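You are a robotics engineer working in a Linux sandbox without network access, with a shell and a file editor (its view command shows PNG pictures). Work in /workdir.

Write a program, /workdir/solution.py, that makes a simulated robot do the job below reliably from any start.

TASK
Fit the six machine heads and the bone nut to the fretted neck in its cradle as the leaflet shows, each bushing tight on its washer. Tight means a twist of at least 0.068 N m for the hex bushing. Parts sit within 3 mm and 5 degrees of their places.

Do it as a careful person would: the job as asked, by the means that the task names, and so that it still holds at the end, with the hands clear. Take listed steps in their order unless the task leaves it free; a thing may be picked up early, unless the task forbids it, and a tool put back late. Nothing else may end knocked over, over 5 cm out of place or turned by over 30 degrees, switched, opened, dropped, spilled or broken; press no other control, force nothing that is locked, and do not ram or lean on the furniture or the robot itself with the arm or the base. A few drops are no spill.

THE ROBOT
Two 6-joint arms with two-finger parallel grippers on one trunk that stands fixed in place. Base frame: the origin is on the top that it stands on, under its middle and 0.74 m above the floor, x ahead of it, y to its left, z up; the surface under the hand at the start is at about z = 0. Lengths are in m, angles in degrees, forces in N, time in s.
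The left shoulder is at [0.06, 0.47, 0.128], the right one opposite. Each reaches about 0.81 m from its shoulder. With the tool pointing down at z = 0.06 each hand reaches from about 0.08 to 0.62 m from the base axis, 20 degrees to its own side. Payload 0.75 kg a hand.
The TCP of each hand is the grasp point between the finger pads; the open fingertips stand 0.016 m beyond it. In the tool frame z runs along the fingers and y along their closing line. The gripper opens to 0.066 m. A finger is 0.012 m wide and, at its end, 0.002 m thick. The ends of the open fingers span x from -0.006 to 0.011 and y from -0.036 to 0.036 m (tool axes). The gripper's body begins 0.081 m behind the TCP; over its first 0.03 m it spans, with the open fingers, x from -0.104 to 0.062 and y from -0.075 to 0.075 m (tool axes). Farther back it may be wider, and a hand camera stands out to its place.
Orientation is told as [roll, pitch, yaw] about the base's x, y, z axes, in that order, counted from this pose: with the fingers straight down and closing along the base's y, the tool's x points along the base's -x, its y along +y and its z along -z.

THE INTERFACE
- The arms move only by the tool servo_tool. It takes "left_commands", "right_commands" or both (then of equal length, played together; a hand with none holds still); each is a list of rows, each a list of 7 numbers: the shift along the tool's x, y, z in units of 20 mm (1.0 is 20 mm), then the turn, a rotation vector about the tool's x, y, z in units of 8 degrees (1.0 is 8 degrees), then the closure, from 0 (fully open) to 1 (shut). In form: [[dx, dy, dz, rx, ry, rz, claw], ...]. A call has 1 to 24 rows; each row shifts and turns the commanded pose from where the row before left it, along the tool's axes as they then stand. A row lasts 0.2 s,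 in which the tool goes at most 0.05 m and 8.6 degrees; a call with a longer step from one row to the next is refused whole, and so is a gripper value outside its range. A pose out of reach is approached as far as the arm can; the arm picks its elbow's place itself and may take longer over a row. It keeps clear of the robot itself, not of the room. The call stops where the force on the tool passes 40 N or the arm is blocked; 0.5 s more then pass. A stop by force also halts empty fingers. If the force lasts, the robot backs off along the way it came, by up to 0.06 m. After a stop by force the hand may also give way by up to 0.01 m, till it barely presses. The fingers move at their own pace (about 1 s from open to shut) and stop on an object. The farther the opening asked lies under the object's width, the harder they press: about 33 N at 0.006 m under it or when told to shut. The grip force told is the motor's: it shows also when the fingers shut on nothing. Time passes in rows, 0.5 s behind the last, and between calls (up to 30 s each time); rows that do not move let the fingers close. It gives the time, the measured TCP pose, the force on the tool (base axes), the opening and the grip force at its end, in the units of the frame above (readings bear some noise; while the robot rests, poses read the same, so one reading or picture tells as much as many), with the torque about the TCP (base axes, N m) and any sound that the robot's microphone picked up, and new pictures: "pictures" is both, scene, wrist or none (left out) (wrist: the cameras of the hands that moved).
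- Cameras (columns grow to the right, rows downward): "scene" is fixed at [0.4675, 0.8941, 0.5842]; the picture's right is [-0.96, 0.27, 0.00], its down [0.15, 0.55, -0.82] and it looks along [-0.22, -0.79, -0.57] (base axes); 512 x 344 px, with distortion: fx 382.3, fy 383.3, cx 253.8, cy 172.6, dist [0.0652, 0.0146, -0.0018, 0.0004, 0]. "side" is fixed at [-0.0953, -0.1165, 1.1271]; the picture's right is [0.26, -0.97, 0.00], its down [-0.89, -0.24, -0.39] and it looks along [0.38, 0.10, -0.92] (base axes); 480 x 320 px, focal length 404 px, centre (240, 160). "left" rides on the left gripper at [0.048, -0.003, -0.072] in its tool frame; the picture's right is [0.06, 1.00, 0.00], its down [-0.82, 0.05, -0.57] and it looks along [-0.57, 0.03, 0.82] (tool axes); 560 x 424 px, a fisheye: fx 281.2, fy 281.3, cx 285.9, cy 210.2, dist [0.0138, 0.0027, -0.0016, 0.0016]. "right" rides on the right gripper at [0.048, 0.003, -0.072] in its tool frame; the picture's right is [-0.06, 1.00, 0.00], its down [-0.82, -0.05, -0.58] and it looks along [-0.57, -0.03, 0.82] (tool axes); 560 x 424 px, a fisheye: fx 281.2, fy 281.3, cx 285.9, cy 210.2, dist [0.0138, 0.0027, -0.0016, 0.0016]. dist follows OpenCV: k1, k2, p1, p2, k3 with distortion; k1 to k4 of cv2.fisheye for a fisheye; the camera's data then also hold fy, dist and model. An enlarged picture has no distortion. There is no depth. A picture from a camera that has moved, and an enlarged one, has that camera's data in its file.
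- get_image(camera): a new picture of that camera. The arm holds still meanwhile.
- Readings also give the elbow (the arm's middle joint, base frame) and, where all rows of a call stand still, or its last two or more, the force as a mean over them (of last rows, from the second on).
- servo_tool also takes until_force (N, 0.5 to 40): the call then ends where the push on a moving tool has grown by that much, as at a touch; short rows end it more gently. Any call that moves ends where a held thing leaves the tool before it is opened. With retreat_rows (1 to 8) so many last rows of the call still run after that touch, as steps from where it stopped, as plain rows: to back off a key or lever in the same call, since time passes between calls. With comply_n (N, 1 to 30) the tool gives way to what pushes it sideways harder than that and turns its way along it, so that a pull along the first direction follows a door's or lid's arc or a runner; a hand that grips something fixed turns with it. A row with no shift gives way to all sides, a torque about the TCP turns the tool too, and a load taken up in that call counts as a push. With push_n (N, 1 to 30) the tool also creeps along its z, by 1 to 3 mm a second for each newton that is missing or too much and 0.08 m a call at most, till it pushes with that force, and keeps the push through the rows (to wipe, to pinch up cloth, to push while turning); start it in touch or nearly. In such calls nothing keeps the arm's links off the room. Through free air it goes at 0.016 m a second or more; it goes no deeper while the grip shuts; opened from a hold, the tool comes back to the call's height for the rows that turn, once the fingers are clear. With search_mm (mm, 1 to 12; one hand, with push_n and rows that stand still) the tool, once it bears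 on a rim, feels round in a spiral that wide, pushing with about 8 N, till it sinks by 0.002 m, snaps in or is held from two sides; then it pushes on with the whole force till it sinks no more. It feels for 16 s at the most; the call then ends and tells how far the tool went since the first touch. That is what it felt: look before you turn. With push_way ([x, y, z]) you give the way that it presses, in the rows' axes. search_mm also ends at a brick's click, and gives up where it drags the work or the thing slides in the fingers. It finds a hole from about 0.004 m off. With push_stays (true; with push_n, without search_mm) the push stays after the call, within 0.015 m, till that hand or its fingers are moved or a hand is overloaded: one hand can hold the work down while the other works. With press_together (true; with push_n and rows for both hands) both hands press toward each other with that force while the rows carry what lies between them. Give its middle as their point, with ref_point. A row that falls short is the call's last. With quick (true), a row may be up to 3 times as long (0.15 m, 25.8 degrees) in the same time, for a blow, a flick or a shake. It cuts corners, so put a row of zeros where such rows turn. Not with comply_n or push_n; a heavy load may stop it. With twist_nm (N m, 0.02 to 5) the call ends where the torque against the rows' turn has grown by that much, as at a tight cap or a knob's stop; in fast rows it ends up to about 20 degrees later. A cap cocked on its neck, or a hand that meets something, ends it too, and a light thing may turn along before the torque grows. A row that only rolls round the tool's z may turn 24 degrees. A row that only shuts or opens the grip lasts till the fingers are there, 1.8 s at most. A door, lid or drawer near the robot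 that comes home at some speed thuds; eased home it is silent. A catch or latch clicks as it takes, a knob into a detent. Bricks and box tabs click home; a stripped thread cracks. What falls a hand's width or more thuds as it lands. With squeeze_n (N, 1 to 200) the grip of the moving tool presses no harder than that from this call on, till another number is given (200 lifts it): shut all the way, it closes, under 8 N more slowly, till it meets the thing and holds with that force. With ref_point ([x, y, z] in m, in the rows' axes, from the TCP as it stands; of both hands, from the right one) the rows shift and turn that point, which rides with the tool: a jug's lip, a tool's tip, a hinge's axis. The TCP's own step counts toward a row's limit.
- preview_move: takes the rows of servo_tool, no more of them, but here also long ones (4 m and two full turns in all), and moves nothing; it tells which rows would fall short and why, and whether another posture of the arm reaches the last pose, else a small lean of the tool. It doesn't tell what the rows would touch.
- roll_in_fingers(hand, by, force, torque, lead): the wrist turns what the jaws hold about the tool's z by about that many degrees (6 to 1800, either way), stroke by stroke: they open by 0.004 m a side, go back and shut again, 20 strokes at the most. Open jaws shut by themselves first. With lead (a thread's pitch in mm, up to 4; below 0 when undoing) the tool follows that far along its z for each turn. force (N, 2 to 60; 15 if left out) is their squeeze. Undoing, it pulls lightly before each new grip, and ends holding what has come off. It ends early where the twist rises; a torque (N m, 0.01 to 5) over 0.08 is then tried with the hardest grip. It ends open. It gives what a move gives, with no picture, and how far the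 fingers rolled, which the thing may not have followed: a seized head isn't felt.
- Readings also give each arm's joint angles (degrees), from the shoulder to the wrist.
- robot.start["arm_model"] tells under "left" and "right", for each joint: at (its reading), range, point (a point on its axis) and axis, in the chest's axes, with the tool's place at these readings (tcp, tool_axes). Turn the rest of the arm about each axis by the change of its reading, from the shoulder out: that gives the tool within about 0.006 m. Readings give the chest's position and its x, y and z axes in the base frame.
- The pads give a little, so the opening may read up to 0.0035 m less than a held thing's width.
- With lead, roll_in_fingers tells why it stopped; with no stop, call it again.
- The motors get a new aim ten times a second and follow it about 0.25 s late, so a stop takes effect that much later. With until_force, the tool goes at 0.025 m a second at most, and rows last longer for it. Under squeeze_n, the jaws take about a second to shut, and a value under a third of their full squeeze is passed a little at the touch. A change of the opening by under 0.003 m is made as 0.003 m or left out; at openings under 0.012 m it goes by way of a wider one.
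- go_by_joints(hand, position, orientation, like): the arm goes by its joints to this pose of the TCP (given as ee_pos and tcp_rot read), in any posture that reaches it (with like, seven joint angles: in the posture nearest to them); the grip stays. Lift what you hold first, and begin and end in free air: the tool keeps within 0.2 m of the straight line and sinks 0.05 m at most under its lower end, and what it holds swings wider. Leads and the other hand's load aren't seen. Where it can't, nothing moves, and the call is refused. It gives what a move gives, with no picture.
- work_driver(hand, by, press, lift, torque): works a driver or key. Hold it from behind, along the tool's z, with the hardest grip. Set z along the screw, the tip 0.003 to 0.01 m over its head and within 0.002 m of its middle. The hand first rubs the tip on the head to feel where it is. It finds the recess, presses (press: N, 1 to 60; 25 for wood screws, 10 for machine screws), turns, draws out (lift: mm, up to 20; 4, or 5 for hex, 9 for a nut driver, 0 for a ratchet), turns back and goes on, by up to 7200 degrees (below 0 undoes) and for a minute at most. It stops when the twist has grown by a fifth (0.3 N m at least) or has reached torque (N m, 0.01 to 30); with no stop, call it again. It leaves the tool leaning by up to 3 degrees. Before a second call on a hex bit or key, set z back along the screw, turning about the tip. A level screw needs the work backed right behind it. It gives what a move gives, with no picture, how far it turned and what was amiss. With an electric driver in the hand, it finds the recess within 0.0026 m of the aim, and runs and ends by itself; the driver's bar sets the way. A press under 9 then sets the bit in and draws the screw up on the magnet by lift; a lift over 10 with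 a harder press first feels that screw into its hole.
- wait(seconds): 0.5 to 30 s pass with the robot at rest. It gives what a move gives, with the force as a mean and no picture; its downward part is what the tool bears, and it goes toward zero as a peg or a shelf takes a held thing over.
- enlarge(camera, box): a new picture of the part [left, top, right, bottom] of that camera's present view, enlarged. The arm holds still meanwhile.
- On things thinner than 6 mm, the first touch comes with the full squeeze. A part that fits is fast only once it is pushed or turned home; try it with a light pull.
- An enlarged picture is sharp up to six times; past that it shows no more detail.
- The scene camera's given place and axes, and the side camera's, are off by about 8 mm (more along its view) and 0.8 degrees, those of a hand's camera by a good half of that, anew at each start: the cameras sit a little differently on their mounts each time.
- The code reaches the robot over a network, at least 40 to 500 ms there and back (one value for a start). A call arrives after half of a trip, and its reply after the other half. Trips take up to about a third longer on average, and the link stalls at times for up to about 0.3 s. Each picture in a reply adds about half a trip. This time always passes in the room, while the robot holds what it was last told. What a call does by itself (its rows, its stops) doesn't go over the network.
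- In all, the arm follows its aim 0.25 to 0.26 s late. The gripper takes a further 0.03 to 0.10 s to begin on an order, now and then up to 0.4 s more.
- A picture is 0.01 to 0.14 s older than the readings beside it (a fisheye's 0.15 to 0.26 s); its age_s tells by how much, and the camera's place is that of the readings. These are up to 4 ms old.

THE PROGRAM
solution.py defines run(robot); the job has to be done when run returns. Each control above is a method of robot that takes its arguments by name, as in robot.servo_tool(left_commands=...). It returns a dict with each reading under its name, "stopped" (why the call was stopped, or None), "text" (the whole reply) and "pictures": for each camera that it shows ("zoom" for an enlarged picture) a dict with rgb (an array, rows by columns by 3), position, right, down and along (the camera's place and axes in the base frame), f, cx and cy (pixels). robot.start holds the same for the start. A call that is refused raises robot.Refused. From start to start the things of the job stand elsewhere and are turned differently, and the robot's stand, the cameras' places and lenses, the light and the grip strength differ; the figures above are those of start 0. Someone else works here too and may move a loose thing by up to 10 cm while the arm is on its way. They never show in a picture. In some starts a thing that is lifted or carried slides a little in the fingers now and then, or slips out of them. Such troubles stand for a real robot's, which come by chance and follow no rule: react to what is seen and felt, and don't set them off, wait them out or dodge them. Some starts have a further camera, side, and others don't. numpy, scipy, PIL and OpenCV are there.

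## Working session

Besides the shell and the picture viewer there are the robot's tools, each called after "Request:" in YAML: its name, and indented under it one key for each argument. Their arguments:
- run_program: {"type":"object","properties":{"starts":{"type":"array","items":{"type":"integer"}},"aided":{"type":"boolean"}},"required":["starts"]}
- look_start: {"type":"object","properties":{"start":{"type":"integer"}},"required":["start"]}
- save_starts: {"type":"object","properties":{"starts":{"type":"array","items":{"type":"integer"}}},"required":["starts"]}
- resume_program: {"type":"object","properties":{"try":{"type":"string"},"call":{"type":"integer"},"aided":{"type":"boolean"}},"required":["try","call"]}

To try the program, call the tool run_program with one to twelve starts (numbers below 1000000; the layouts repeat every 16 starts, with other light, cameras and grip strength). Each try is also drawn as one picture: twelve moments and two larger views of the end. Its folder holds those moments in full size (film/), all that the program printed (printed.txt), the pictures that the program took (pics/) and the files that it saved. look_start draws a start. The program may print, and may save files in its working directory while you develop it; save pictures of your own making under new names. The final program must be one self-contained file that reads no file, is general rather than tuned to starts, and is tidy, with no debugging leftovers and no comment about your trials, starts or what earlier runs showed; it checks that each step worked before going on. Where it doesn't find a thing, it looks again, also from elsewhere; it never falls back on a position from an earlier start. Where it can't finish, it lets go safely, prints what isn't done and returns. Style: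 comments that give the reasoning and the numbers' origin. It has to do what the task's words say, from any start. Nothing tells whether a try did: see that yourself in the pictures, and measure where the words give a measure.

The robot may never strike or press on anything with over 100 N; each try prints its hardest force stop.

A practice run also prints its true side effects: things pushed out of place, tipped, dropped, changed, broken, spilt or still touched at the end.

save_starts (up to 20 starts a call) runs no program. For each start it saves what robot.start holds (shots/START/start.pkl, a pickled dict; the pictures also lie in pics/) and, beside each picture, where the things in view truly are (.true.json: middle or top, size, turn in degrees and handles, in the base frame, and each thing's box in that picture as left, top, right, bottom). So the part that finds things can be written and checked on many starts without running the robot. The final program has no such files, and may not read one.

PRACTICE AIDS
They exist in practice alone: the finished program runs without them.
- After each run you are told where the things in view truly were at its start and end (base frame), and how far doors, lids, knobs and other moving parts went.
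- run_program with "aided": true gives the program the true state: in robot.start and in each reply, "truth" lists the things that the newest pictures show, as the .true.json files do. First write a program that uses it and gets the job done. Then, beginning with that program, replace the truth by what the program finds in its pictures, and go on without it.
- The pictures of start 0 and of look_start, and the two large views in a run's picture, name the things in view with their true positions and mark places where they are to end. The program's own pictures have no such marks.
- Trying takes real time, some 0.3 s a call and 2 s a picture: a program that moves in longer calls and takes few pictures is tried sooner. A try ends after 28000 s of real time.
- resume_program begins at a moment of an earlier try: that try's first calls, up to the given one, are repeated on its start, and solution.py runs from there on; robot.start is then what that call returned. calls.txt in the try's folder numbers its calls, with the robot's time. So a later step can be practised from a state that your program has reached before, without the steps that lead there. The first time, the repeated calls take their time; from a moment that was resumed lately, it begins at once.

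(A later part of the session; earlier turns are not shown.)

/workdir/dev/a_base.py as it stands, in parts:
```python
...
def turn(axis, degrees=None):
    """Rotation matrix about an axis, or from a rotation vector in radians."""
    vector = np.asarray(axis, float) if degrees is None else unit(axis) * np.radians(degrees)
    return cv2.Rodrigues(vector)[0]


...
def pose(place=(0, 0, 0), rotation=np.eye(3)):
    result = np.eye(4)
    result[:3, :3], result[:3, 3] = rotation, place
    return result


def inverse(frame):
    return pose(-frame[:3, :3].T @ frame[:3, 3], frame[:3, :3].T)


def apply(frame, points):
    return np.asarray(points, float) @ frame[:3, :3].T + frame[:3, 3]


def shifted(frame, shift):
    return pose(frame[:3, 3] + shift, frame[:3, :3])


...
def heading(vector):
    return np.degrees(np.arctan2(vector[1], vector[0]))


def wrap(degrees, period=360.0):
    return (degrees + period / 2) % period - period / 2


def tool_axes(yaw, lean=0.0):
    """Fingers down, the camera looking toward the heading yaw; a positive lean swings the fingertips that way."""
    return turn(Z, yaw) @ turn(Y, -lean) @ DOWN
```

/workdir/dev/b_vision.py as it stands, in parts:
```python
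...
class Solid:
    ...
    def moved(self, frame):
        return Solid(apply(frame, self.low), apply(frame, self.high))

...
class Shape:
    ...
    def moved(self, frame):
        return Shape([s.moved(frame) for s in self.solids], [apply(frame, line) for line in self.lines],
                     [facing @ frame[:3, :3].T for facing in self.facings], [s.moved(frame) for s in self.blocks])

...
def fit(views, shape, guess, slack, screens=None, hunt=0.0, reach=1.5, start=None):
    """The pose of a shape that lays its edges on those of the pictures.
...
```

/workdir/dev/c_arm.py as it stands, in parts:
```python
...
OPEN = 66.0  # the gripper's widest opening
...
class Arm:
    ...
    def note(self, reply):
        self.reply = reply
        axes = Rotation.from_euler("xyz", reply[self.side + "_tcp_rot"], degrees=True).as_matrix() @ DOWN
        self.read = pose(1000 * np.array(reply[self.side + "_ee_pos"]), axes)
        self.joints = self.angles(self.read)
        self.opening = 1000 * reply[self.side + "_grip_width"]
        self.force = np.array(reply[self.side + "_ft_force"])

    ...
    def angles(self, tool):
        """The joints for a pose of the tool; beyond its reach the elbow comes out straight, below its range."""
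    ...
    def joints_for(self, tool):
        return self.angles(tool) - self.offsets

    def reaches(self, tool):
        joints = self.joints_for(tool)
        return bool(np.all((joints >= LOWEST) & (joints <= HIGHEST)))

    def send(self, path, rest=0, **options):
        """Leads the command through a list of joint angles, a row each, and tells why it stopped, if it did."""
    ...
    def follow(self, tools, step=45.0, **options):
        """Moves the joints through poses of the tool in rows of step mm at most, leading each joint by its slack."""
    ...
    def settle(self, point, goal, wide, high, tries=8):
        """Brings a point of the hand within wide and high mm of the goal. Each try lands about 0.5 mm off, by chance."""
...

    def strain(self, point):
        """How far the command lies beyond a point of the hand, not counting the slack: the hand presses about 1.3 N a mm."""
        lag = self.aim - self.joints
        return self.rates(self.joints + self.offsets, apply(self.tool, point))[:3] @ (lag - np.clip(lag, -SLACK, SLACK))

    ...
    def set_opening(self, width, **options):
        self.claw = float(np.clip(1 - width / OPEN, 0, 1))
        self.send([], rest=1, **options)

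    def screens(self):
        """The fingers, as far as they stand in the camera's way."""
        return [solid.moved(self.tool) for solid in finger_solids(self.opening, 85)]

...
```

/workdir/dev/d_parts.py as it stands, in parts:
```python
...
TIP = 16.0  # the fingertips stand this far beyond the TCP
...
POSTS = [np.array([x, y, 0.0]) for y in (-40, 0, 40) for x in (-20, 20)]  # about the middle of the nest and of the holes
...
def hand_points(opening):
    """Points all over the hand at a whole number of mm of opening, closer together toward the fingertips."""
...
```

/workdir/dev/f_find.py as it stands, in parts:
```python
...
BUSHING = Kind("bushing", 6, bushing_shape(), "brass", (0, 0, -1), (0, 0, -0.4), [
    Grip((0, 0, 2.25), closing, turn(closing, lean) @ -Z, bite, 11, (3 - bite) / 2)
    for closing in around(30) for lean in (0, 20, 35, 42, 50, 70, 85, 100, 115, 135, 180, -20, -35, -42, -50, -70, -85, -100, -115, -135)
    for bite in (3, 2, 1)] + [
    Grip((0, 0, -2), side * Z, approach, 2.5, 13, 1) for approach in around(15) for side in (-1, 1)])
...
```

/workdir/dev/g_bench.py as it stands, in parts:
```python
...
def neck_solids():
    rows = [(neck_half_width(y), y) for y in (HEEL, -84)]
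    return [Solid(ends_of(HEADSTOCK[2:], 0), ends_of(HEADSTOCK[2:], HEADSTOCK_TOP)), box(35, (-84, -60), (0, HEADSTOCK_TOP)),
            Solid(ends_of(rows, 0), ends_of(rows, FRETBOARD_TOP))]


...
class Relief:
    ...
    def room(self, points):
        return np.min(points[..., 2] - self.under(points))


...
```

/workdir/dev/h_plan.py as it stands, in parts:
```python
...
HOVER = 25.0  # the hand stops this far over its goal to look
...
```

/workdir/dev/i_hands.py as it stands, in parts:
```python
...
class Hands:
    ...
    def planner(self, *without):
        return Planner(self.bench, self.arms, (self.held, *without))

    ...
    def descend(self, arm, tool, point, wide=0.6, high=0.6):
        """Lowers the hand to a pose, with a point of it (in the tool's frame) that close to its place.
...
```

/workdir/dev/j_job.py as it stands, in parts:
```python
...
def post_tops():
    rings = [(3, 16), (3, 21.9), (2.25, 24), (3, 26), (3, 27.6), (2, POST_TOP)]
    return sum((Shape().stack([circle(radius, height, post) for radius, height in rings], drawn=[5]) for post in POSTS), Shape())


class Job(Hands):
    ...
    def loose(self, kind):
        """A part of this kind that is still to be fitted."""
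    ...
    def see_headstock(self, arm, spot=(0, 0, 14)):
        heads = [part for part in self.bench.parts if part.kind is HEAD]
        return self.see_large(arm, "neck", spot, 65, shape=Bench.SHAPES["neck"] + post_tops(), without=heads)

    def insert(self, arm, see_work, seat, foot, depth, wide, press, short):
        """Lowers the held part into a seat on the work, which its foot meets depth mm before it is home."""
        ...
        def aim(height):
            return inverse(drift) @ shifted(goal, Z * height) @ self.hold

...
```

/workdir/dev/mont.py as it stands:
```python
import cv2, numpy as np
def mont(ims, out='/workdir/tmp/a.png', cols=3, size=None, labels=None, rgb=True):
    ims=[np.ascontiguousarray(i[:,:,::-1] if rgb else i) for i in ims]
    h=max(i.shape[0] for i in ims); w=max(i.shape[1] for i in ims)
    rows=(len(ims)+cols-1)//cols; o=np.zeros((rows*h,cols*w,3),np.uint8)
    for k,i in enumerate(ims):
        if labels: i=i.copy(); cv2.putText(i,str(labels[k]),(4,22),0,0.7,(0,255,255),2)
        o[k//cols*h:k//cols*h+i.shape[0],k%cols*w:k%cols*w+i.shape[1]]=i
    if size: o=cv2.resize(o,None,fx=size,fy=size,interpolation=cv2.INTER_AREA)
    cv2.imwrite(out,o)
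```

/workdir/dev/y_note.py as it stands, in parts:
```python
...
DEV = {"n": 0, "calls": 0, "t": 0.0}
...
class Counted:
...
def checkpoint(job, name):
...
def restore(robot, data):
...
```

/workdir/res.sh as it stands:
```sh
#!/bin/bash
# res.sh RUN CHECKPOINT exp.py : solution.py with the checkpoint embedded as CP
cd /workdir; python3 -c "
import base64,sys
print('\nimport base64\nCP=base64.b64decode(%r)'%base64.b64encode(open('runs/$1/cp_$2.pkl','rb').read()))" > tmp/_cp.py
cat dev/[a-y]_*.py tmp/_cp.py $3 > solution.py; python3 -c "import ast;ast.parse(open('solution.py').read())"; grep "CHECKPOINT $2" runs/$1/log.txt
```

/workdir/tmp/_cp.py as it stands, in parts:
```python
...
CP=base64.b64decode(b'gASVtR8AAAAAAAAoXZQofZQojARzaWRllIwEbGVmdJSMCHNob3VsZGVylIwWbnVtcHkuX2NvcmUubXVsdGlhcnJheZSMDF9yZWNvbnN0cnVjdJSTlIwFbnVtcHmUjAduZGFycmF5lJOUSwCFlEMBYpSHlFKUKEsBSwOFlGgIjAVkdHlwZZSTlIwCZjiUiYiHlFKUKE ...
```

View /workdir/tmp/a.png

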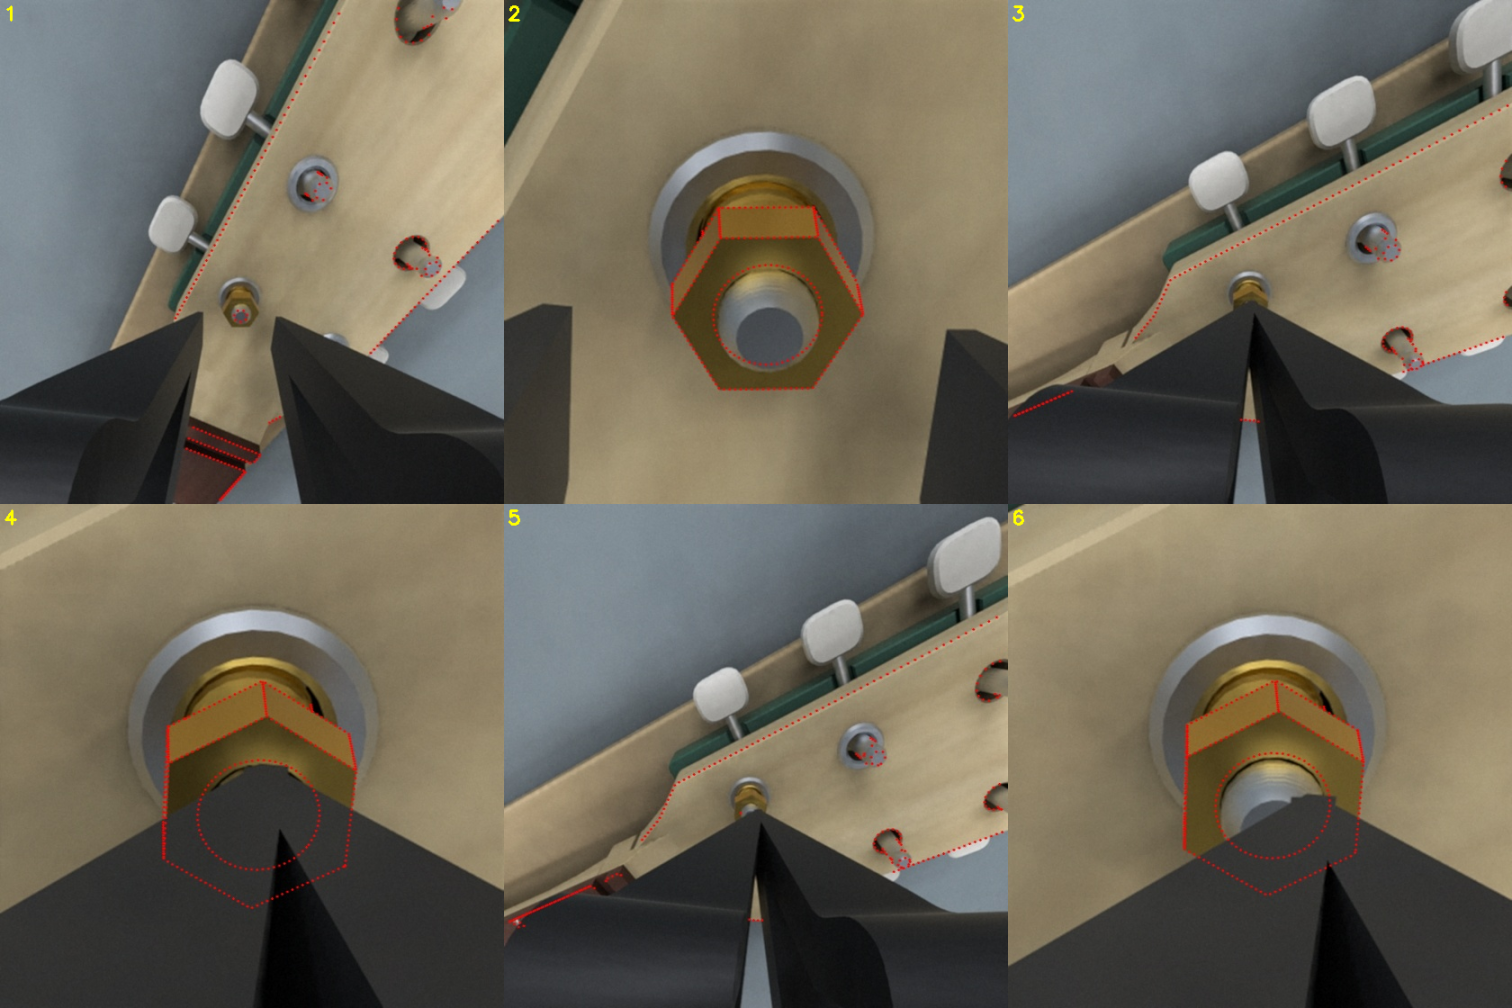

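```bash
cd /workdir; ls runs/002_start1/pics runs/003_start0/pics runs/004_start0/pics | grep png | tr '\n' ' '; ls tmp/*.png tmp/*.jpg 2>/dev/null | tr '\n' ' '; ls pics | head
```

```text
000_left.png 000_right.png 000_scene.png 000_side.png 000_left.png 000_right.png 000_scene.png 000_side.png 001_zoom.png 002_zoom.png 003_zoom.png 004_zoom.png 005_zoom.png 006_zoom.png 007_zoom.png 008_zoom.png 009_zoom.png 010_zoom.png 000_left.png 000_right.png 000_scene.png 000_side.png 007_left.png 008_zoom.png 010_zoom.png 012_zoom.png 015_zoom.png 017_zoom.png 019_zoom.png 021_zoom.png 023_zoom.png 026_zoom.png 028_zoom.png 030_zoom.png 032_zoom.png 034_zoom.png 037_zoom.png 039_zoom.png 041_zoom.png 043_zoom.png 045_zoom.png 048_zoom.png 050_zoom.png 052_zoom.png 054_zoom.png 056_zoom.png 059_zoom.png 061_zoom.png 063_zoom.png tmp/a.png tmp/b.png tmp/c.png tmp/m_scene0.png tmp/m_scene1.png tmp/m_side0.png tmp/m_side1.png 
```

```bash
cd /workdir; python3 - <<'E'
import sys; sys.path.insert(0,'dev')
from mont import mont
import cv2,glob
fs=sorted(glob.glob('runs/004_start0/pics/*_zoom.png'))[:12]
mont([cv2.imread(f) for f in fs],cols=6,labels=[f[-12:-9] for f in fs],rgb=False,size=0.4)
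E
```

```text
(no output)
```

View /workdir/tmp/a.png

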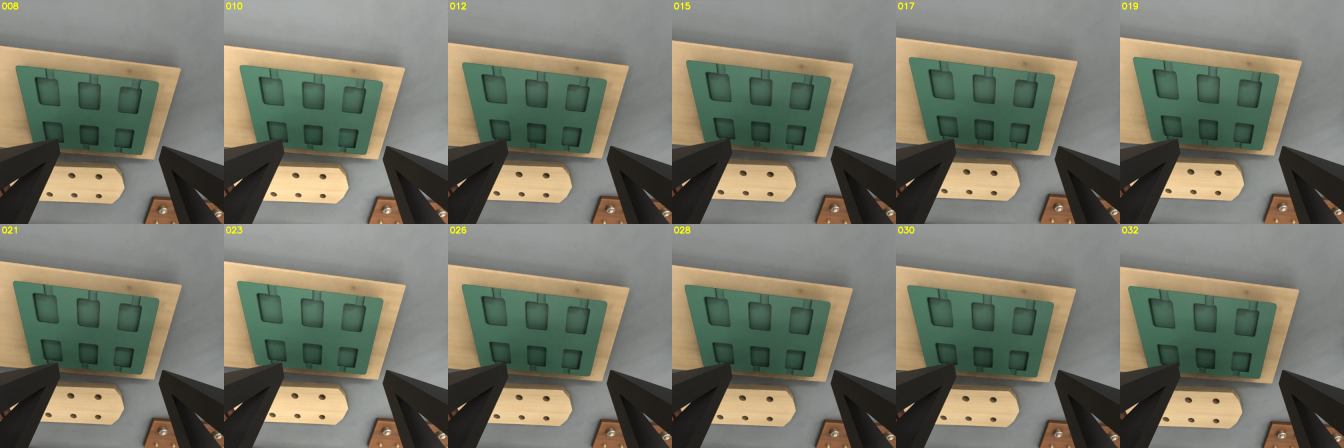

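```bash
cd /workdir; python3 - <<'E'
import sys; sys.path.insert(0,'dev')
from mont import mont
import cv2,glob
fs=sorted(glob.glob('runs/003_start0/pics/*_zoom.png'))[:10]
mont([cv2.resize(cv2.imread(f),(560,560)) for f in fs],cols=5,labels=[f[-12:-9] for f in fs],rgb=False,size=0.5)
E
```

```text
(no output)
```

View /workdir/tmp/a.png

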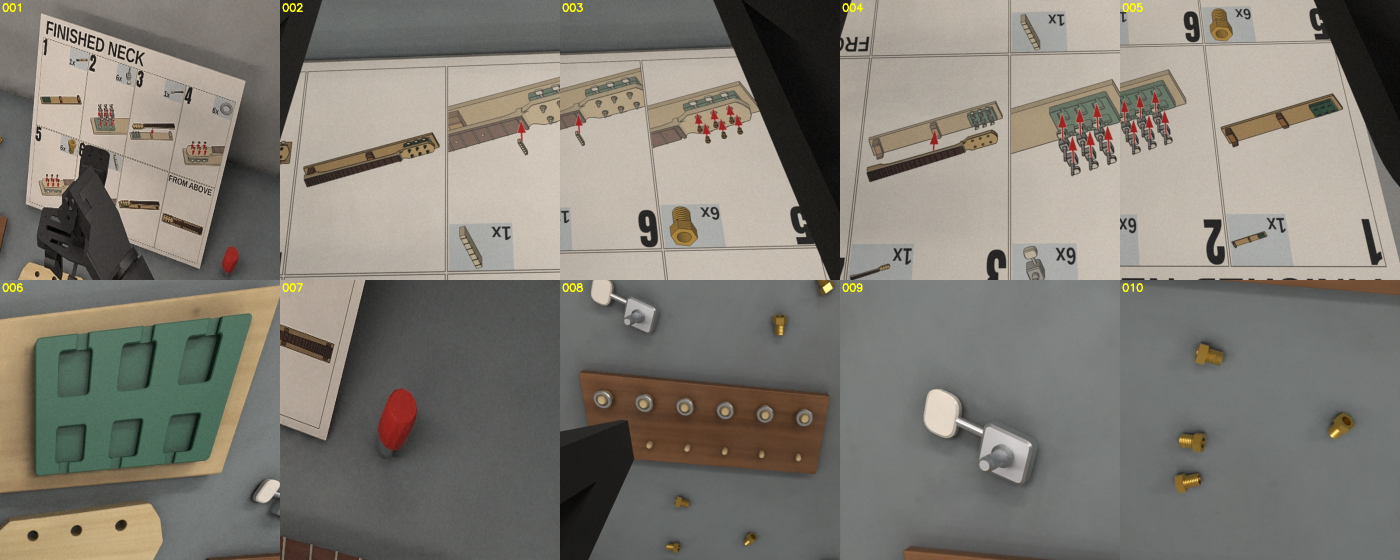

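```bash
cd /workdir; python3 - <<'E'
p='dev/c_arm.py'; s=open(p).read()
s=s.replace('''    def strain(self, point):''','''    def roll(self, degrees, step=24.0, **options):
        """Turns the last joint alone, clockwise as the hand sees it, in rows of step degrees at most."""
        count = int(np.ceil(abs(degrees) / step))
        rows = [[0.0] * 5 + [degrees / count / 8, self.claw]] * count
        self.note(self.robot.servo_tool(**{self.side + "_commands": rows}, **options))
        self.aim[5] += degrees
        return self.reply["stopped"]

    def strain(self, point):''')
open(p,'w').write(s)
E
cat > tmp/exp9.py <<'E'

def run(robot):
    job=restore(Counted(robot),CP); L,R=job.arms; F=job.bench.frames; DEV['arms']=job.arms
    post=POSTS[0]; part=job.loose(BUSHING); part.frame=F['neck']@pose(post+Z*22.5); part.fitted=True
    L.follow([shifted(L.tool,Z*40)])
    def hold(yaw,bite=3.5): return pose(part.frame[:3,3]+Z*(TIP+4.5-bite),tool_axes(yaw))
    yaw0=heading(part.frame[:3,3]-L.shoulder)
    L.claw=1-18/OPEN; L.follow([shifted(hold(yaw0),Z*50)]); L.follow([shifted(hold(yaw0),Z*20)],rest=1)
    def look():
        neck=job.see_headstock(L,post+Z*14); p=apply(neck,post+Z*20); v=L.look(p,14)
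        z=(inverse(neck)@part.frame)[2,3]; sc=L.screens()+post_tops().moved(neck).solids
        fits=[fit([v],BUSHING.shape,neck@pose(post+Z*h,turn(Z,a)),(.3,.3,2,1,1,15),[sc+[s.moved(neck) for s in neck_solids()[:1]]]) for a in (0,20,40) for h in (z,z-2)]
        f=max(fits,key=lambda f:f.share); part.frame=f.frame; off=inverse(neck)@f.frame
        note('bushing',f.share,off[:3,3]-post,heading(off[:3,0]),'tips',apply(inverse(neck)@L.tool,[0,0,TIP])-post,view=v,items=[(BUSHING.shape,f.frame)],screens=sc)
    def state(tag): note(tag,L.reply['stopped'],'q6',L.joints[5],'aim',L.aim[5],'open',L.opening,L.reply['left_gripper_force'],'F',L.force,'T',L.reply['left_ft_torque'],'tip',apply(L.tool,[0,0,TIP])-part.frame[:3,3],'strain',L.strain([0,0,TIP]))
    look()
    yaw=yaw0+wrap(heading(part.frame[:3,0])-yaw0,60); tip=np.array([0,0,TIP])
    L.follow([shifted(hold(yaw),Z*15)])
    job.descend(L,hold(yaw),tip,0.5,0.5)
    for k in range(12):
        back=-60*np.floor((L.joints[5]+165)/60)
        if back: L.roll(back)
        look()
        L.settle(tip,part.frame[:3,3]+Z*0.8,0.8,0.6,3); state('back')
        L.set_opening(0,squeeze_n=10); state('shut')
        stop=L.roll(270 if L.joints[5]>-135 else 300,twist_nm=0.05); state('rolled')
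        if stop: L.aim[5]=L.joints[5]; L.send([],rest=3); state('rest')
        L.set_opening(18); state('open')
        if stop: break
    look(); checkpoint(job,'snug')
E
./res.sh 016_start10 washers tmp/exp9.py
```

```text
[97 671] CHECKPOINT washers
```

Request:
resume_program:
  try: "016_start10"
  call: 499

```text
start 10: the program ran to its end; ended at 860 s after 81 calls; force stops 0; side effects: none; picture: runs/018_start10/film.png
truly, at the start (base frame, m): fretted maple neck middle [0.413, -0.172, 0.014], turned -90.0 degrees; slotted bone nut middle [0.481, 0.099, 0.005], turned 9.0 degrees; machine head middle [0.382, 0.274, 0.02], turned -160.0 degrees; dished washer middle [0.453, 0.392, 0.018], turned -96.0 degrees; machine head middle [0.384, 0.388, 0.02], turned -175.0 degrees; dished washer middle [0.449, 0.359, 0.018], turned -96.0 degrees; machine head middle [0.289, 0.353, 0.02], turned 115.0 degrees; dished washer middle [0.446, 0.325, 0.018], turned -96.0 degrees; machine head middle [0.314, 0.414, 0.02], turned 88.0 degrees; dished washer middle [0.442, 0.291, 0.018], turned -96.0 degrees; machine head middle [0.59, 0.473, 0.02], turned -166.0 degrees; dished washer middle [0.439, 0.257, 0.018], turned -96.0 degrees; machine head middle [0.673, 0.245, 0.02], turned 29.0 degrees; dished washer middle [0.436, 0.223, 0.018], turned -96.0 degrees; hex bushing middle [0.482, 0.474, 0.005], turned -19.0 degrees; hex bushing middle [0.342, 0.327, 0.005], turned 151.0 degrees
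truly, at the end (base frame, m): fretted maple neck middle [0.297, -0.148, 0.047], turned -90.0 degrees; slotted bone nut middle [0.481, 0.099, 0.005], turned 9.0 degrees; machine head middle [0.264, 0.059, 0.042], turned 87.0 degrees; dished washer middle [0.453, 0.394, 0.018], turned -96.0 degrees; machine head middle [0.33, 0.055, 0.042], turned -90.0 degrees; dished washer middle [0.449, 0.36, 0.018], turned -96.0 degrees; machine head middle [0.33, 0.135, 0.042], turned -90.0 degrees; dished washer middle [0.445, 0.326, 0.018], turned -96.0 degrees; machine head middle [0.264, 0.099, 0.042], turned 89.0 degrees; dished washer middle [0.277, 0.097, 0.048], turned -34.0 degrees; machine head middle [0.264, 0.138, 0.042], turned 90.0 degrees; dished washer middle [0.317, 0.056, 0.048], turned -26.0 degrees; machine head middle [0.33, 0.096, 0.042], turned -89.0 degrees; dished washer middle [0.277, 0.057, 0.048], turned -92.0 degrees; hex bushing middle [0.482, 0.474, 0.005], turned -19.0 degrees; hex bushing middle [0.342, 0.327, 0.005], turned 151.0 degrees
```

```bash
cd /workdir; grep -v '\] see ' runs/018_start10/log.txt | cut -c1-300
```

```text
[5 730] bushing 0.92 [ 0.29  0.2  22.58] 30.48 tips [-1.04 -1.87 45.55] #2
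[16 744] descend [-0.79  0.63  7.21] [-0.91  0.78  5.04] [-0.24  0.83  2.37] -> [ 0.14  0.29 -0.69] 0.33
[19 746] bushing 0.92 [ 0.38 -0.25 21.84] 30.71 tips [-0.22  0.71 22.16] #4
[21 750] back None q6 -153.01 aim -153.39 open 19.20 0.00 F [-1.5  4.8 -1.4] T [0.07, -0.06, 0.0] tip [-0.51  0.63  0.81] strain [ 0.5  -0.97  0.96]
[22 752] shut None q6 -153.15 aim -153.39 open 9.40 14.60 F [ 0.  -0.8  0.3] T [0.15, -0.03, 0.03] tip [ 0.33 -0.55  2.08] strain [ 0.  0. -0.]
[23 756] rolled None q6 146.37 aim 146.61 open 9.40 14.10 F [-2.3  8.   1.4] T [-0.22, -0.14, 0.04] tip [0.63 0.01 1.79] strain [-0.  0. -0.]
[24 757] open None q6 146.68 aim 146.61 open 18.40 0.10 F [-1.8  3.5 -0.9] T [0.01, 0.02, -0.03] tip [ 0.63 -0.09  1.99] strain [0. 0. 0.]
[27 761] bushing 0.96 [ 0.08  0.16 21.14] 31.89 tips [ 0.86 -1.04 24.1 ] #6
[29 764] back None q6 -153.31 aim -153.39 open 18.40 0.00 F [ 0.8 -1.8  1.7] T [-0.02, 0.03, -0.03] tip [-0.22  0.17  1.39] strain [-0.03  0.06 -0.47]
[30 766] shut None q6 -153.27 aim -153.39 open 9.40 18.30 F [-2.2  4.1 -0.1] T [-0.25, -0.11, 0.01] tip [-0.46  0.59  1.21] strain [-0.02  0.05 -0.34]
[31 771] rolled None q6 146.46 aim 146.61 open 9.40 18.10 F [0.  0.8 0.1] T [-0.06, -0.04, -0.01] tip [-0.01  0.12  0.5 ] strain [-0. -0. -0.]
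[32 772] open None q6 146.66 aim 146.61 open 18.20 0.00 F [ 1.3 -3.3  1. ] T [0.13, 0.07, -0.01] tip [-0.11  0.12  0.4 ] strain [0. 0. 0.]
[35 776] bushing 0.91 [ 0.19  0.16 20.34] 31.95 tips [-0.2   1.55 21.11] #8
[38 780] back None q6 -153.13 aim -153.39 open 18.20 0.20 F [0.3 0.  1.7] T [-0.05, -0.04, -0.02] tip [ 1.19 -1.62  2.9 ] strain [-0.15  0.28 -2.06]
[39 782] shut None q6 -153.21 aim -153.39 open 9.40 17.70 F [-0.3  0.   3.4] T [0.0, -0.03, -0.03] tip [ 0.12 -1.99  2.41] strain [-0.11  0.21 -1.54]
[40 787] rolled None q6 146.39 aim 146.61 open 9.20 18.20 F [0.4 0.1 2. ] T [0.1, -0.01, 0.01] tip [1.22 0.06 1.25] strain [-0.22  0.1  -1.19]
[41 788] open None q6 146.48 aim 146.61 open 18.20 0.10 F [-0.5  2.8  0.9] T [-0.13, -0.07, 0.01] tip [ 0.62 -0.3   0.87] strain [-0.01  0.02 -0.15]
[44 792] bushing 0.89 [ 0.23  0.11 19.5 ] 32.48 tips [ 0.15 -0.73 20.25] #10
[45 794] back None q6 -153.34 aim -153.39 open 18.20 0.10 F [ 3.6 -7.   0.8] T [0.16, 0.07, -0.02] tip [-0.26 -0.41  0.26] strain [0. 0. 0.]
[46 796] shut None q6 -153.32 aim -153.39 open 9.40 17.30 F [ 2.5 -3.2 -0.3] T [-0.03, 0.01, 0.03] tip [-0.17 -0.31  0.36] strain [0. 0. 0.]
[47 800] rolled None q6 146.30 aim 146.61 open 9.40 17.00 F [ 1.2 -2.2 -0.6] T [-0.07, -0.05, 0.01] tip [ 0.6   0.24 -0.05] strain [ 0. -0. -0.]
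[48 801] open None q6 146.50 aim 146.61 open 18.20 0.00 F [ 1.8 -3.7 -0.6] T [-0.01, -0.04, 0.02] tip [0.6  0.24 0.05] strain [0. 0. 0.]
[51 804] bushing 0.86 [ 0.28 -0.13 18.71] 32.82 tips [ 1.07  0.12 19.74] #12
[52 807] back None q6 -153.36 aim -153.39 open 18.20 0.00 F [ 1.3 -2.4  0.7] T [0.02, 0.04, 0.02] tip [-0.27 -0.53  1.03] strain [0. 0. 0.]
[53 808] shut None q6 -153.33 aim -153.39 open 9.40 16.30 F [ 2.4 -4.6 -0.9] T [0.15, 0.1, 0.01] tip [-0.08 -0.43  1.13] strain [-0.15 -0.08  0.  ]
[54 814] rolled None q6 146.11 aim 146.61 open 9.40 16.60 F [ 2.8 -4.6  0.8] T [0.09, 0.07, 0.05] tip [0.52 0.62 0.74] strain [-0.61 -0.32 -0.  ]
[55 815] open None q6 146.65 aim 146.61 open 18.20 0.10 F [ 1.7 -3.5 -1.3] T [-0.01, -0.04, 0.01] tip [-0.76  0.02  0.84] strain [0. 0. 0.]
[58 819] bushing 0.90 [ 0.27 -0.04 17.71] -27.81 tips [-2.03 -0.45 19.98] #14
[61 823] back None q6 -153.20 aim -153.39 open 18.20 0.10 F [ 1.2 -2.3  2.8] T [0.19, 0.09, -0.03] tip [-0.44 -0.07 -0.22] strain [ 0.35  0.4  -1.15]
[62 825] shut None q6 -153.21 aim -153.39 open 9.40 17.90 F [-0.2 -0.5  2.6] T [-0.09, -0.05, -0.01] tip [-0.47  0.12 -0.51] strain [ 0.02  0.2  -1.01]
[63 830] rolled None q6 146.00 aim 146.61 open 9.40 17.80 F [-0.7 -0.3 -0.2] T [-0.08, 0.04, 0.1] tip [-0.44  0.37 -0.8 ] strain [ 0.41  0.35 -0.71]
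[64 831] open None q6 146.33 aim 146.61 open 18.20 0.10 F [ 0.1 -0.7  1.3] T [-0.15, -0.1, -0.02] tip [-0.52  0.5  -1.  ] strain [ 0.69  0.46 -0.55]
[67 835] bushing 0.96 [ 0.07  0.03 16.88] 31.41 tips [-0.3   2.24 16.33] #16
[68 837] back None q6 -153.22 aim -153.39 open 18.20 0.00 F [-2.4  5.9 -1. ] T [-0.02, -0.04, -0.02] tip [0.39 0.75 0.8 ] strain [-0.04  0.07 -0.51]
[69 839] shut None q6 -153.25 aim -153.39 open 9.40 16.50 F [-3.7  6.3 -0.9] T [-0.18, -0.1, -0.02] tip [ 0.3  -0.18  0.79] strain [-0. -0. -0.]
[70 844] rolled None q6 146.17 aim 146.61 open 9.40 16.80 F [0.4 0.8 0.1] T [0.09, 0.06, -0.01] tip [0.62 0.03 0.29] strain [ 0. -0. -0.]
[71 846] open None q6 146.56 aim 146.61 open 18.20 0.10 F [-2.7  6.2 -1.1] T [-0.18, -0.11, 0.02] tip [0.6  0.17 0.21] strain [0. 0. 0.]
[74 849] bushing 0.95 [ 0.27 -0.1  16.29] -28.37 tips [ 0.25 -1.   17.55] #18
[75 852] back None q6 -153.14 aim -153.39 open 18.20 0.00 F [ 1.3 -3.2  0.5] T [-0.15, -0.07, 0.01] tip [ 0.29 -0.6   1.27] strain [-0.03  0.08 -0.07]
[76 853] shut None q6 -153.19 aim -153.39 open 9.20 18.30 F [ 1.8 -6.   6.3] T [0.22, 0.08, 0.03] tip [0.05 0.02 0.99] strain [-0. -0. -0.]
[77 856] STOPPED servo_tool stopped in row 5 (left hand): the torque grew by the amount asked; the commanded pose is now the measured one
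[77 856] rolled stopped in row 5 (left hand): the torque grew by the amount asked; the commanded pose is now the measured one q6 -63.36 aim 146.61 open 9.40 18.40 F [ 2.1 -2.8  2.7] T [0.15, 0.18, -0.06] tip [-0.21  0.23  0.78] strain [0.24 0.13 0.  ]
[78 857] rest None q6 -63.97 aim -63.36 open 9.40 17.80 F [ 1.2 -4.3  2.8] T [0.21, 0.15, -0.02] tip [-0.21  0.34  0.78] strain [0.26 0.13 0.  ]
[79 858] open None q6 -64.35 aim -63.36 open 18.20 0.10 F [-0.8  2.8 -0.7] T [-0.2, -0.06, 0.0] tip [-0.44  0.66  0.5 ] strain [0.19 0.1  0.  ]
[81 858] bushing 0.82 [-0.38 -0.03 16.03] 60.57 tips [-0.39  0.46 16.75] #20
[81 858] CHECKPOINT snug
```

```bash
cd /workdir; tail -1 runs/018_start10/calls.txt; cat > tmp/exp10.py <<'E'

def run(robot):
    job=restore(Counted(robot),CP); L,R=job.arms; F=job.bench.frames; DEV['arms']=job.arms
    L.aim[5]=L.joints[5]
    def state(tag): note(tag,L.reply['stopped'],'q6',L.joints[5],'lag',L.aim[5]-L.joints[5],'open',L.opening,L.reply['left_gripper_force'],'Tz',-np.dot(L.reply['left_ft_torque'],L.read[:3,2]),[l for l in L.reply['text'].split('\n') if not l.startswith(('left_','right_','chest','t:'))])
    L.roll(-2); state('free'); L.roll(2); state('free')
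    L.set_opening(0,squeeze_n=200); state('shut')
    for k in range(40):
        L.roll(0.75 if k<16 else 2.5); state('step')
    L.set_opening(18); state('open')
    note('end',view=L.look(apply(F['neck'],POSTS[0]+Z*17),14))
E
./res.sh 018_start10 snug tmp/exp10.py
```

```text
580 859.4 s enlarge
[81 858] CHECKPOINT snug
```

Request:
resume_program:
  try: "018_start10"
  call: 580

```text
start 10: the program ran to its end; ended at 908 s after 45 calls; force stops 0; side effects: none; picture: runs/019_start10/film.png
truly, at the start (base frame, m): fretted maple neck middle [0.413, -0.172, 0.014], turned -90.0 degrees; slotted bone nut middle [0.481, 0.099, 0.005], turned 9.0 degrees; machine head middle [0.382, 0.274, 0.02], turned -160.0 degrees; dished washer middle [0.453, 0.392, 0.018], turned -96.0 degrees; machine head middle [0.384, 0.388, 0.02], turned -175.0 degrees; dished washer middle [0.449, 0.359, 0.018], turned -96.0 degrees; machine head middle [0.289, 0.353, 0.02], turned 115.0 degrees; dished washer middle [0.446, 0.325, 0.018], turned -96.0 degrees; machine head middle [0.314, 0.414, 0.02], turned 88.0 degrees; dished washer middle [0.442, 0.291, 0.018], turned -96.0 degrees; machine head middle [0.59, 0.473, 0.02], turned -166.0 degrees; dished washer middle [0.439, 0.257, 0.018], turned -96.0 degrees; machine head middle [0.673, 0.245, 0.02], turned 29.0 degrees; dished washer middle [0.436, 0.223, 0.018], turned -96.0 degrees; hex bushing middle [0.482, 0.474, 0.005], turned -19.0 degrees; hex bushing middle [0.342, 0.327, 0.005], turned 151.0 degrees
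truly, at the end (base frame, m): fretted maple neck middle [0.297, -0.149, 0.047], turned -90.0 degrees; slotted bone nut middle [0.481, 0.099, 0.005], turned 9.0 degrees; machine head middle [0.264, 0.06, 0.042], turned 86.0 degrees; dished washer middle [0.453, 0.394, 0.018], turned -96.0 degrees; machine head middle [0.33, 0.055, 0.042], turned -90.0 degrees; dished washer middle [0.449, 0.36, 0.018], turned -96.0 degrees; machine head middle [0.33, 0.135, 0.042], turned -90.0 degrees; dished washer middle [0.445, 0.326, 0.018], turned -96.0 degrees; machine head middle [0.264, 0.099, 0.042], turned 89.0 degrees; dished washer middle [0.277, 0.097, 0.048], turned -34.0 degrees; machine head middle [0.264, 0.138, 0.042], turned 90.0 degrees; dished washer middle [0.317, 0.056, 0.048], turned -26.0 degrees; machine head middle [0.33, 0.096, 0.042], turned -89.0 degrees; dished washer middle [0.277, 0.057, 0.048], turned -98.0 degrees; hex bushing middle [0.482, 0.474, 0.005], turned -19.0 degrees; hex bushing middle [0.342, 0.327, 0.005], turned 151.0 degrees
```

```bash
cd /workdir; grep -v '\] see ' runs/019_start10/log.txt | cut -c1-200
```

```text
[1 861] free None q6 -66.25 lag -0.11 open 18.20 0.10 Tz -0.00 ["left joints allow a turn about the tool's z of: [240.0, -100.0]"]
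[2 862] free None q6 -64.76 lag 0.40 open 18.20 0.10 Tz 0.04 ["left joints allow a turn about the tool's z of: [240.0, -110.0]"]
[3 863] shut None q6 -64.18 lag -0.17 open 9.00 33.10 Tz 0.00 ["left joints allow a turn about the tool's z of: [240.0, -110.0]"]
[4 864] step None q6 -63.89 lag 0.28 open 9.00 33.00 Tz 0.04 ["left joints allow a turn about the tool's z of: [230.0, -110.0]"]
[5 865] step None q6 -63.21 lag 0.35 open 9.00 33.20 Tz 0.02 ["left joints allow a turn about the tool's z of: [230.0, -110.0]"]
[6 866] step None q6 -62.70 lag 0.59 open 9.00 33.30 Tz 0.06 ["left joints allow a turn about the tool's z of: [230.0, -110.0]"]
[7 867] step None q6 -62.17 lag 0.82 open 9.00 33.00 Tz 0.04 ["left joints allow a turn about the tool's z of: [230.0, -110.0]"]
[8 868] step None q6 -61.26 lag 0.66 open 8.90 33.10 Tz 0.08 ["left joints allow a turn about the tool's z of: [230.0, -110.0]"]
[9 869] step None q6 -60.75 lag 0.90 open 8.90 32.90 Tz 0.07 ["left joints allow a turn about the tool's z of: [230.0, -110.0]"]
[10 870] step None q6 -60.08 lag 0.98 open 9.00 32.90 Tz 0.09 ["left joints allow a turn about the tool's z of: [230.0, -110.0]"]
[11 872] step None q6 -59.47 lag 1.11 open 9.00 32.50 Tz 0.14 ["left joints allow a turn about the tool's z of: [230.0, -110.0]"]
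[12 872] step None q6 -58.65 lag 1.05 open 9.00 33.40 Tz 0.15 ["left joints allow a turn about the tool's z of: [230.0, -110.0]"]
[13 874] step None q6 -57.73 lag 0.88 open 9.00 32.70 Tz 0.12 ["left joints allow a turn about the tool's z of: [230.0, -110.0]"]
[14 875] step None q6 -57.22 lag 1.11 open 9.00 33.10 Tz 0.12 ["left joints allow a turn about the tool's z of: [230.0, -120.0]"]
[15 876] step None q6 -56.41 lag 1.06 open 9.00 32.70 Tz 0.12 ["left joints allow a turn about the tool's z of: [230.0, -120.0]"]
[16 877] step None q6 -55.64 lag 1.03 open 9.00 32.90 Tz 0.13 ["left joints allow a turn about the tool's z of: [230.0, -120.0]"]
[17 878] step None q6 -54.92 lag 1.06 open 9.00 32.80 Tz 0.19 ["left joints allow a turn about the tool's z of: [230.0, -120.0]"]
[18 879] step None q6 -54.10 lag 1.00 open 9.00 32.40 Tz 0.09 ["left joints allow a turn about the tool's z of: [220.0, -120.0]"]
[19 880] step None q6 -53.29 lag 0.93 open 9.00 32.70 Tz 0.14 ["left joints allow a turn about the tool's z of: [220.0, -120.0]"]
[20 881] step None q6 -50.99 lag 1.13 open 9.00 32.60 Tz 0.15 ["left joints allow a turn about the tool's z of: [220.0, -120.0]"]
[21 882] step None q6 -48.64 lag 1.29 open 9.00 32.80 Tz 0.20 ["left joints allow a turn about the tool's z of: [220.0, -120.0]"]
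[22 883] step None q6 -46.04 lag 1.19 open 9.00 32.70 Tz 0.14 ["left joints allow a turn about the tool's z of: [220.0, -130.0]"]
[23 884] step None q6 -43.65 lag 1.30 open 9.00 33.00 Tz 0.15 ["left joints allow a turn about the tool's z of: [210.0, -130.0]"]
[24 885] step None q6 -41.42 lag 1.57 open 9.00 33.20 Tz 0.26 ["left joints allow a turn about the tool's z of: [210.0, -130.0]"]
[25 886] step None q6 -38.82 lag 1.47 open 9.00 33.00 Tz 0.14 ["left joints allow a turn about the tool's z of: [210.0, -130.0]"]
[26 887] step None q6 -36.12 lag 1.27 open 9.00 32.60 Tz 0.19 ["left joints allow a turn about the tool's z of: [210.0, -140.0]"]
[27 888] step None q6 -33.99 lag 1.64 open 9.10 32.90 Tz 0.28 ["left joints allow a turn about the tool's z of: [200.0, -140.0]"]
[28 890] step None q6 -31.52 lag 1.67 open 9.00 33.20 Tz 0.18 ["left joints allow a turn about the tool's z of: [200.0, -140.0]"]
[29 891] step None q6 -28.84 lag 1.48 open 9.00 32.80 Tz 0.27 ["left joints allow a turn about the tool's z of: [200.0, -140.0]"]
[30 892] step None q6 -26.77 lag 1.91 open 9.00 32.80 Tz 0.25 ["left joints allow a turn about the tool's z of: [200.0, -150.0]"]
[31 893] step None q6 -23.80 lag 1.45 open 9.00 33.00 Tz 0.22 ["left joints allow a turn about the tool's z of: [190.0, -150.0]"]
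[32 894] step None q6 -21.80 lag 1.95 open 9.00 33.00 Tz 0.27 ["left joints allow a turn about the tool's z of: [190.0, -150.0]"]
[33 895] step None q6 -19.05 lag 1.69 open 9.00 33.00 Tz 0.22 ["left joints allow a turn about the tool's z of: [190.0, -150.0]"]
[34 896] step None q6 -16.98 lag 2.13 open 9.00 32.70 Tz 0.32 ["left joints allow a turn about the tool's z of: [190.0, -160.0]"]
[35 897] step None q6 -14.40 lag 2.05 open 9.10 33.50 Tz 0.30 ["left joints allow a turn about the tool's z of: [180.0, -160.0]"]
[36 898] step None q6 -11.65 lag 1.80 open 9.20 32.70 Tz 0.25 ["left joints allow a turn about the tool's z of: [180.0, -160.0]"]
[37 899] step None q6 -9.35 lag 1.99 open 9.20 32.60 Tz 0.28 ["left joints allow a turn about the tool's z of: [180.0, -160.0]"]
[38 900] step None q6 -7.08 lag 2.23 open 9.40 32.90 Tz 0.27 ["left joints allow a turn about the tool's z of: [180.0, -170.0]"]
[39 901] step None q6 -4.01 lag 1.66 open 9.60 33.40 Tz 0.25 ["left joints allow a turn about the tool's z of: [170.0, -170.0]"]
[40 902] step None q6 -1.44 lag 1.59 open 9.70 32.70 Tz 0.23 ["left joints allow a turn about the tool's z of: [170.0, -170.0]"]
[41 904] step None q6 0.51 lag 2.13 open 9.80 32.80 Tz 0.31 ["left joints allow a turn about the tool's z of: [170.0, -170.0]"]
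[42 904] step None q6 3.59 lag 1.55 open 9.80 33.10 Tz 0.21 ["left joints allow a turn about the tool's z of: [170.0, -180.0]"]
[43 906] step None q6 5.82 lag 1.82 open 9.80 32.80 Tz 0.26 ["left joints allow a turn about the tool's z of: [160.0, -180.0]"]
[44 907] open None q6 7.69 lag -0.04 open 17.90 0.00 Tz 0.02 ["left joints allow a turn about the tool's z of: [160.0, -180.0]"]
[45 907] end #1
```

```bash
cd /workdir
cat >> dev/dbg.py <<'E'
def replies(run):
    out=[]
    with open(glob.glob('/workdir/runs/'+run)[0]+'/replies.pkl','rb') as f:
        while True:
            try: out.append(pickle.load(f))
            except EOFError: return out
def offline(run,name,call=None,rrun=None):
    class Fake: pass
    r=Fake(); R=[x for x in replies(rrun or run) if 'left_ee_pos' in x[3] and (call is None or x[0]<=call)]; r.start=R[-1][3]
    global note
    note=lambda *a,**k: print(*a)
    return restore(r,open(glob.glob('/workdir/runs/'+run)[0]+'/cp_%s.pkl'%name,'rb').read())
E
cat > tmp/t1.py <<'E'
exec(open('/workdir/dev/dbg.py').read())
job=offline('016_start10','washers'); L=job.left
parts=[p for p in job.bench.parts if p.kind is BUSHING]
for p in parts: print(p.frame[:3,3])
part=parts[1]; grip=BUSHING.grips[284]; goal=shifted(part.frame@grip.hold,Z*HOVER)
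pl=job.planner(part); pts=hand_points(19)
print(L.joints,L.angles(goal),goal[:3,2],L.tool[:3,2])
for name,t in (('start',L.tool),('goal',goal)):
    for level in (55,75,95,130,180):
        tool=shifted(t, Z * max(0, level - apply(t, pts)[:, 2].min())); print(name,level,L.reaches(tool),L.joints_for(tool),pl.wide.room(apply(tool,pts)))
E
python3 tmp/t1.py
```

```text
[327.44 292.15   5.03]
[338.03 325.98   4.88]
[497.69  40.29   5.  ]
[450.97 440.04   4.69]
[431.85 492.24   5.59]
[472.75 476.92   5.41]
[ -82.3    34.88   78.23   47.22   88.15 -120.6 ] [-27.53  25.62  97.55   0.22  89.73   0.06] [-0.48  0.25 -0.84] [ 0.67  0.38 -0.63]
start 55 True [ -82.3    34.88   78.23   47.22   88.15 -120.6 ] -675.7025841448835
start 75 True [ -82.3    34.88   78.23   47.22   88.15 -120.6 ] -675.7025841448835
start 95 True [ -82.3    33.77   77.2    47.26   89.62 -119.05] -661.0644954199456
start 130 True [ -82.3    31.51   74.1    47.53   93.31 -115.16] -626.0644954199456
start 180 True [ -82.3    29.39   67.94   48.44   98.96 -109.03] -576.0644954199456
goal 55 True [-28.31  23.    95.96   1.15  91.71   0.45] 55.0
goal 75 True [-28.31  21.28  94.47   1.15  94.92   0.46] 75.0
goal 95 True [-28.31  19.75  92.72   1.15  98.2    0.47] 95.0
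goal 130 True [-28.31  17.55  89.02   1.16 104.1    0.5 ] 129.99999999999997
goal 180 True [-28.31  15.53  82.25   1.17 112.89   0.54] 180.0
```

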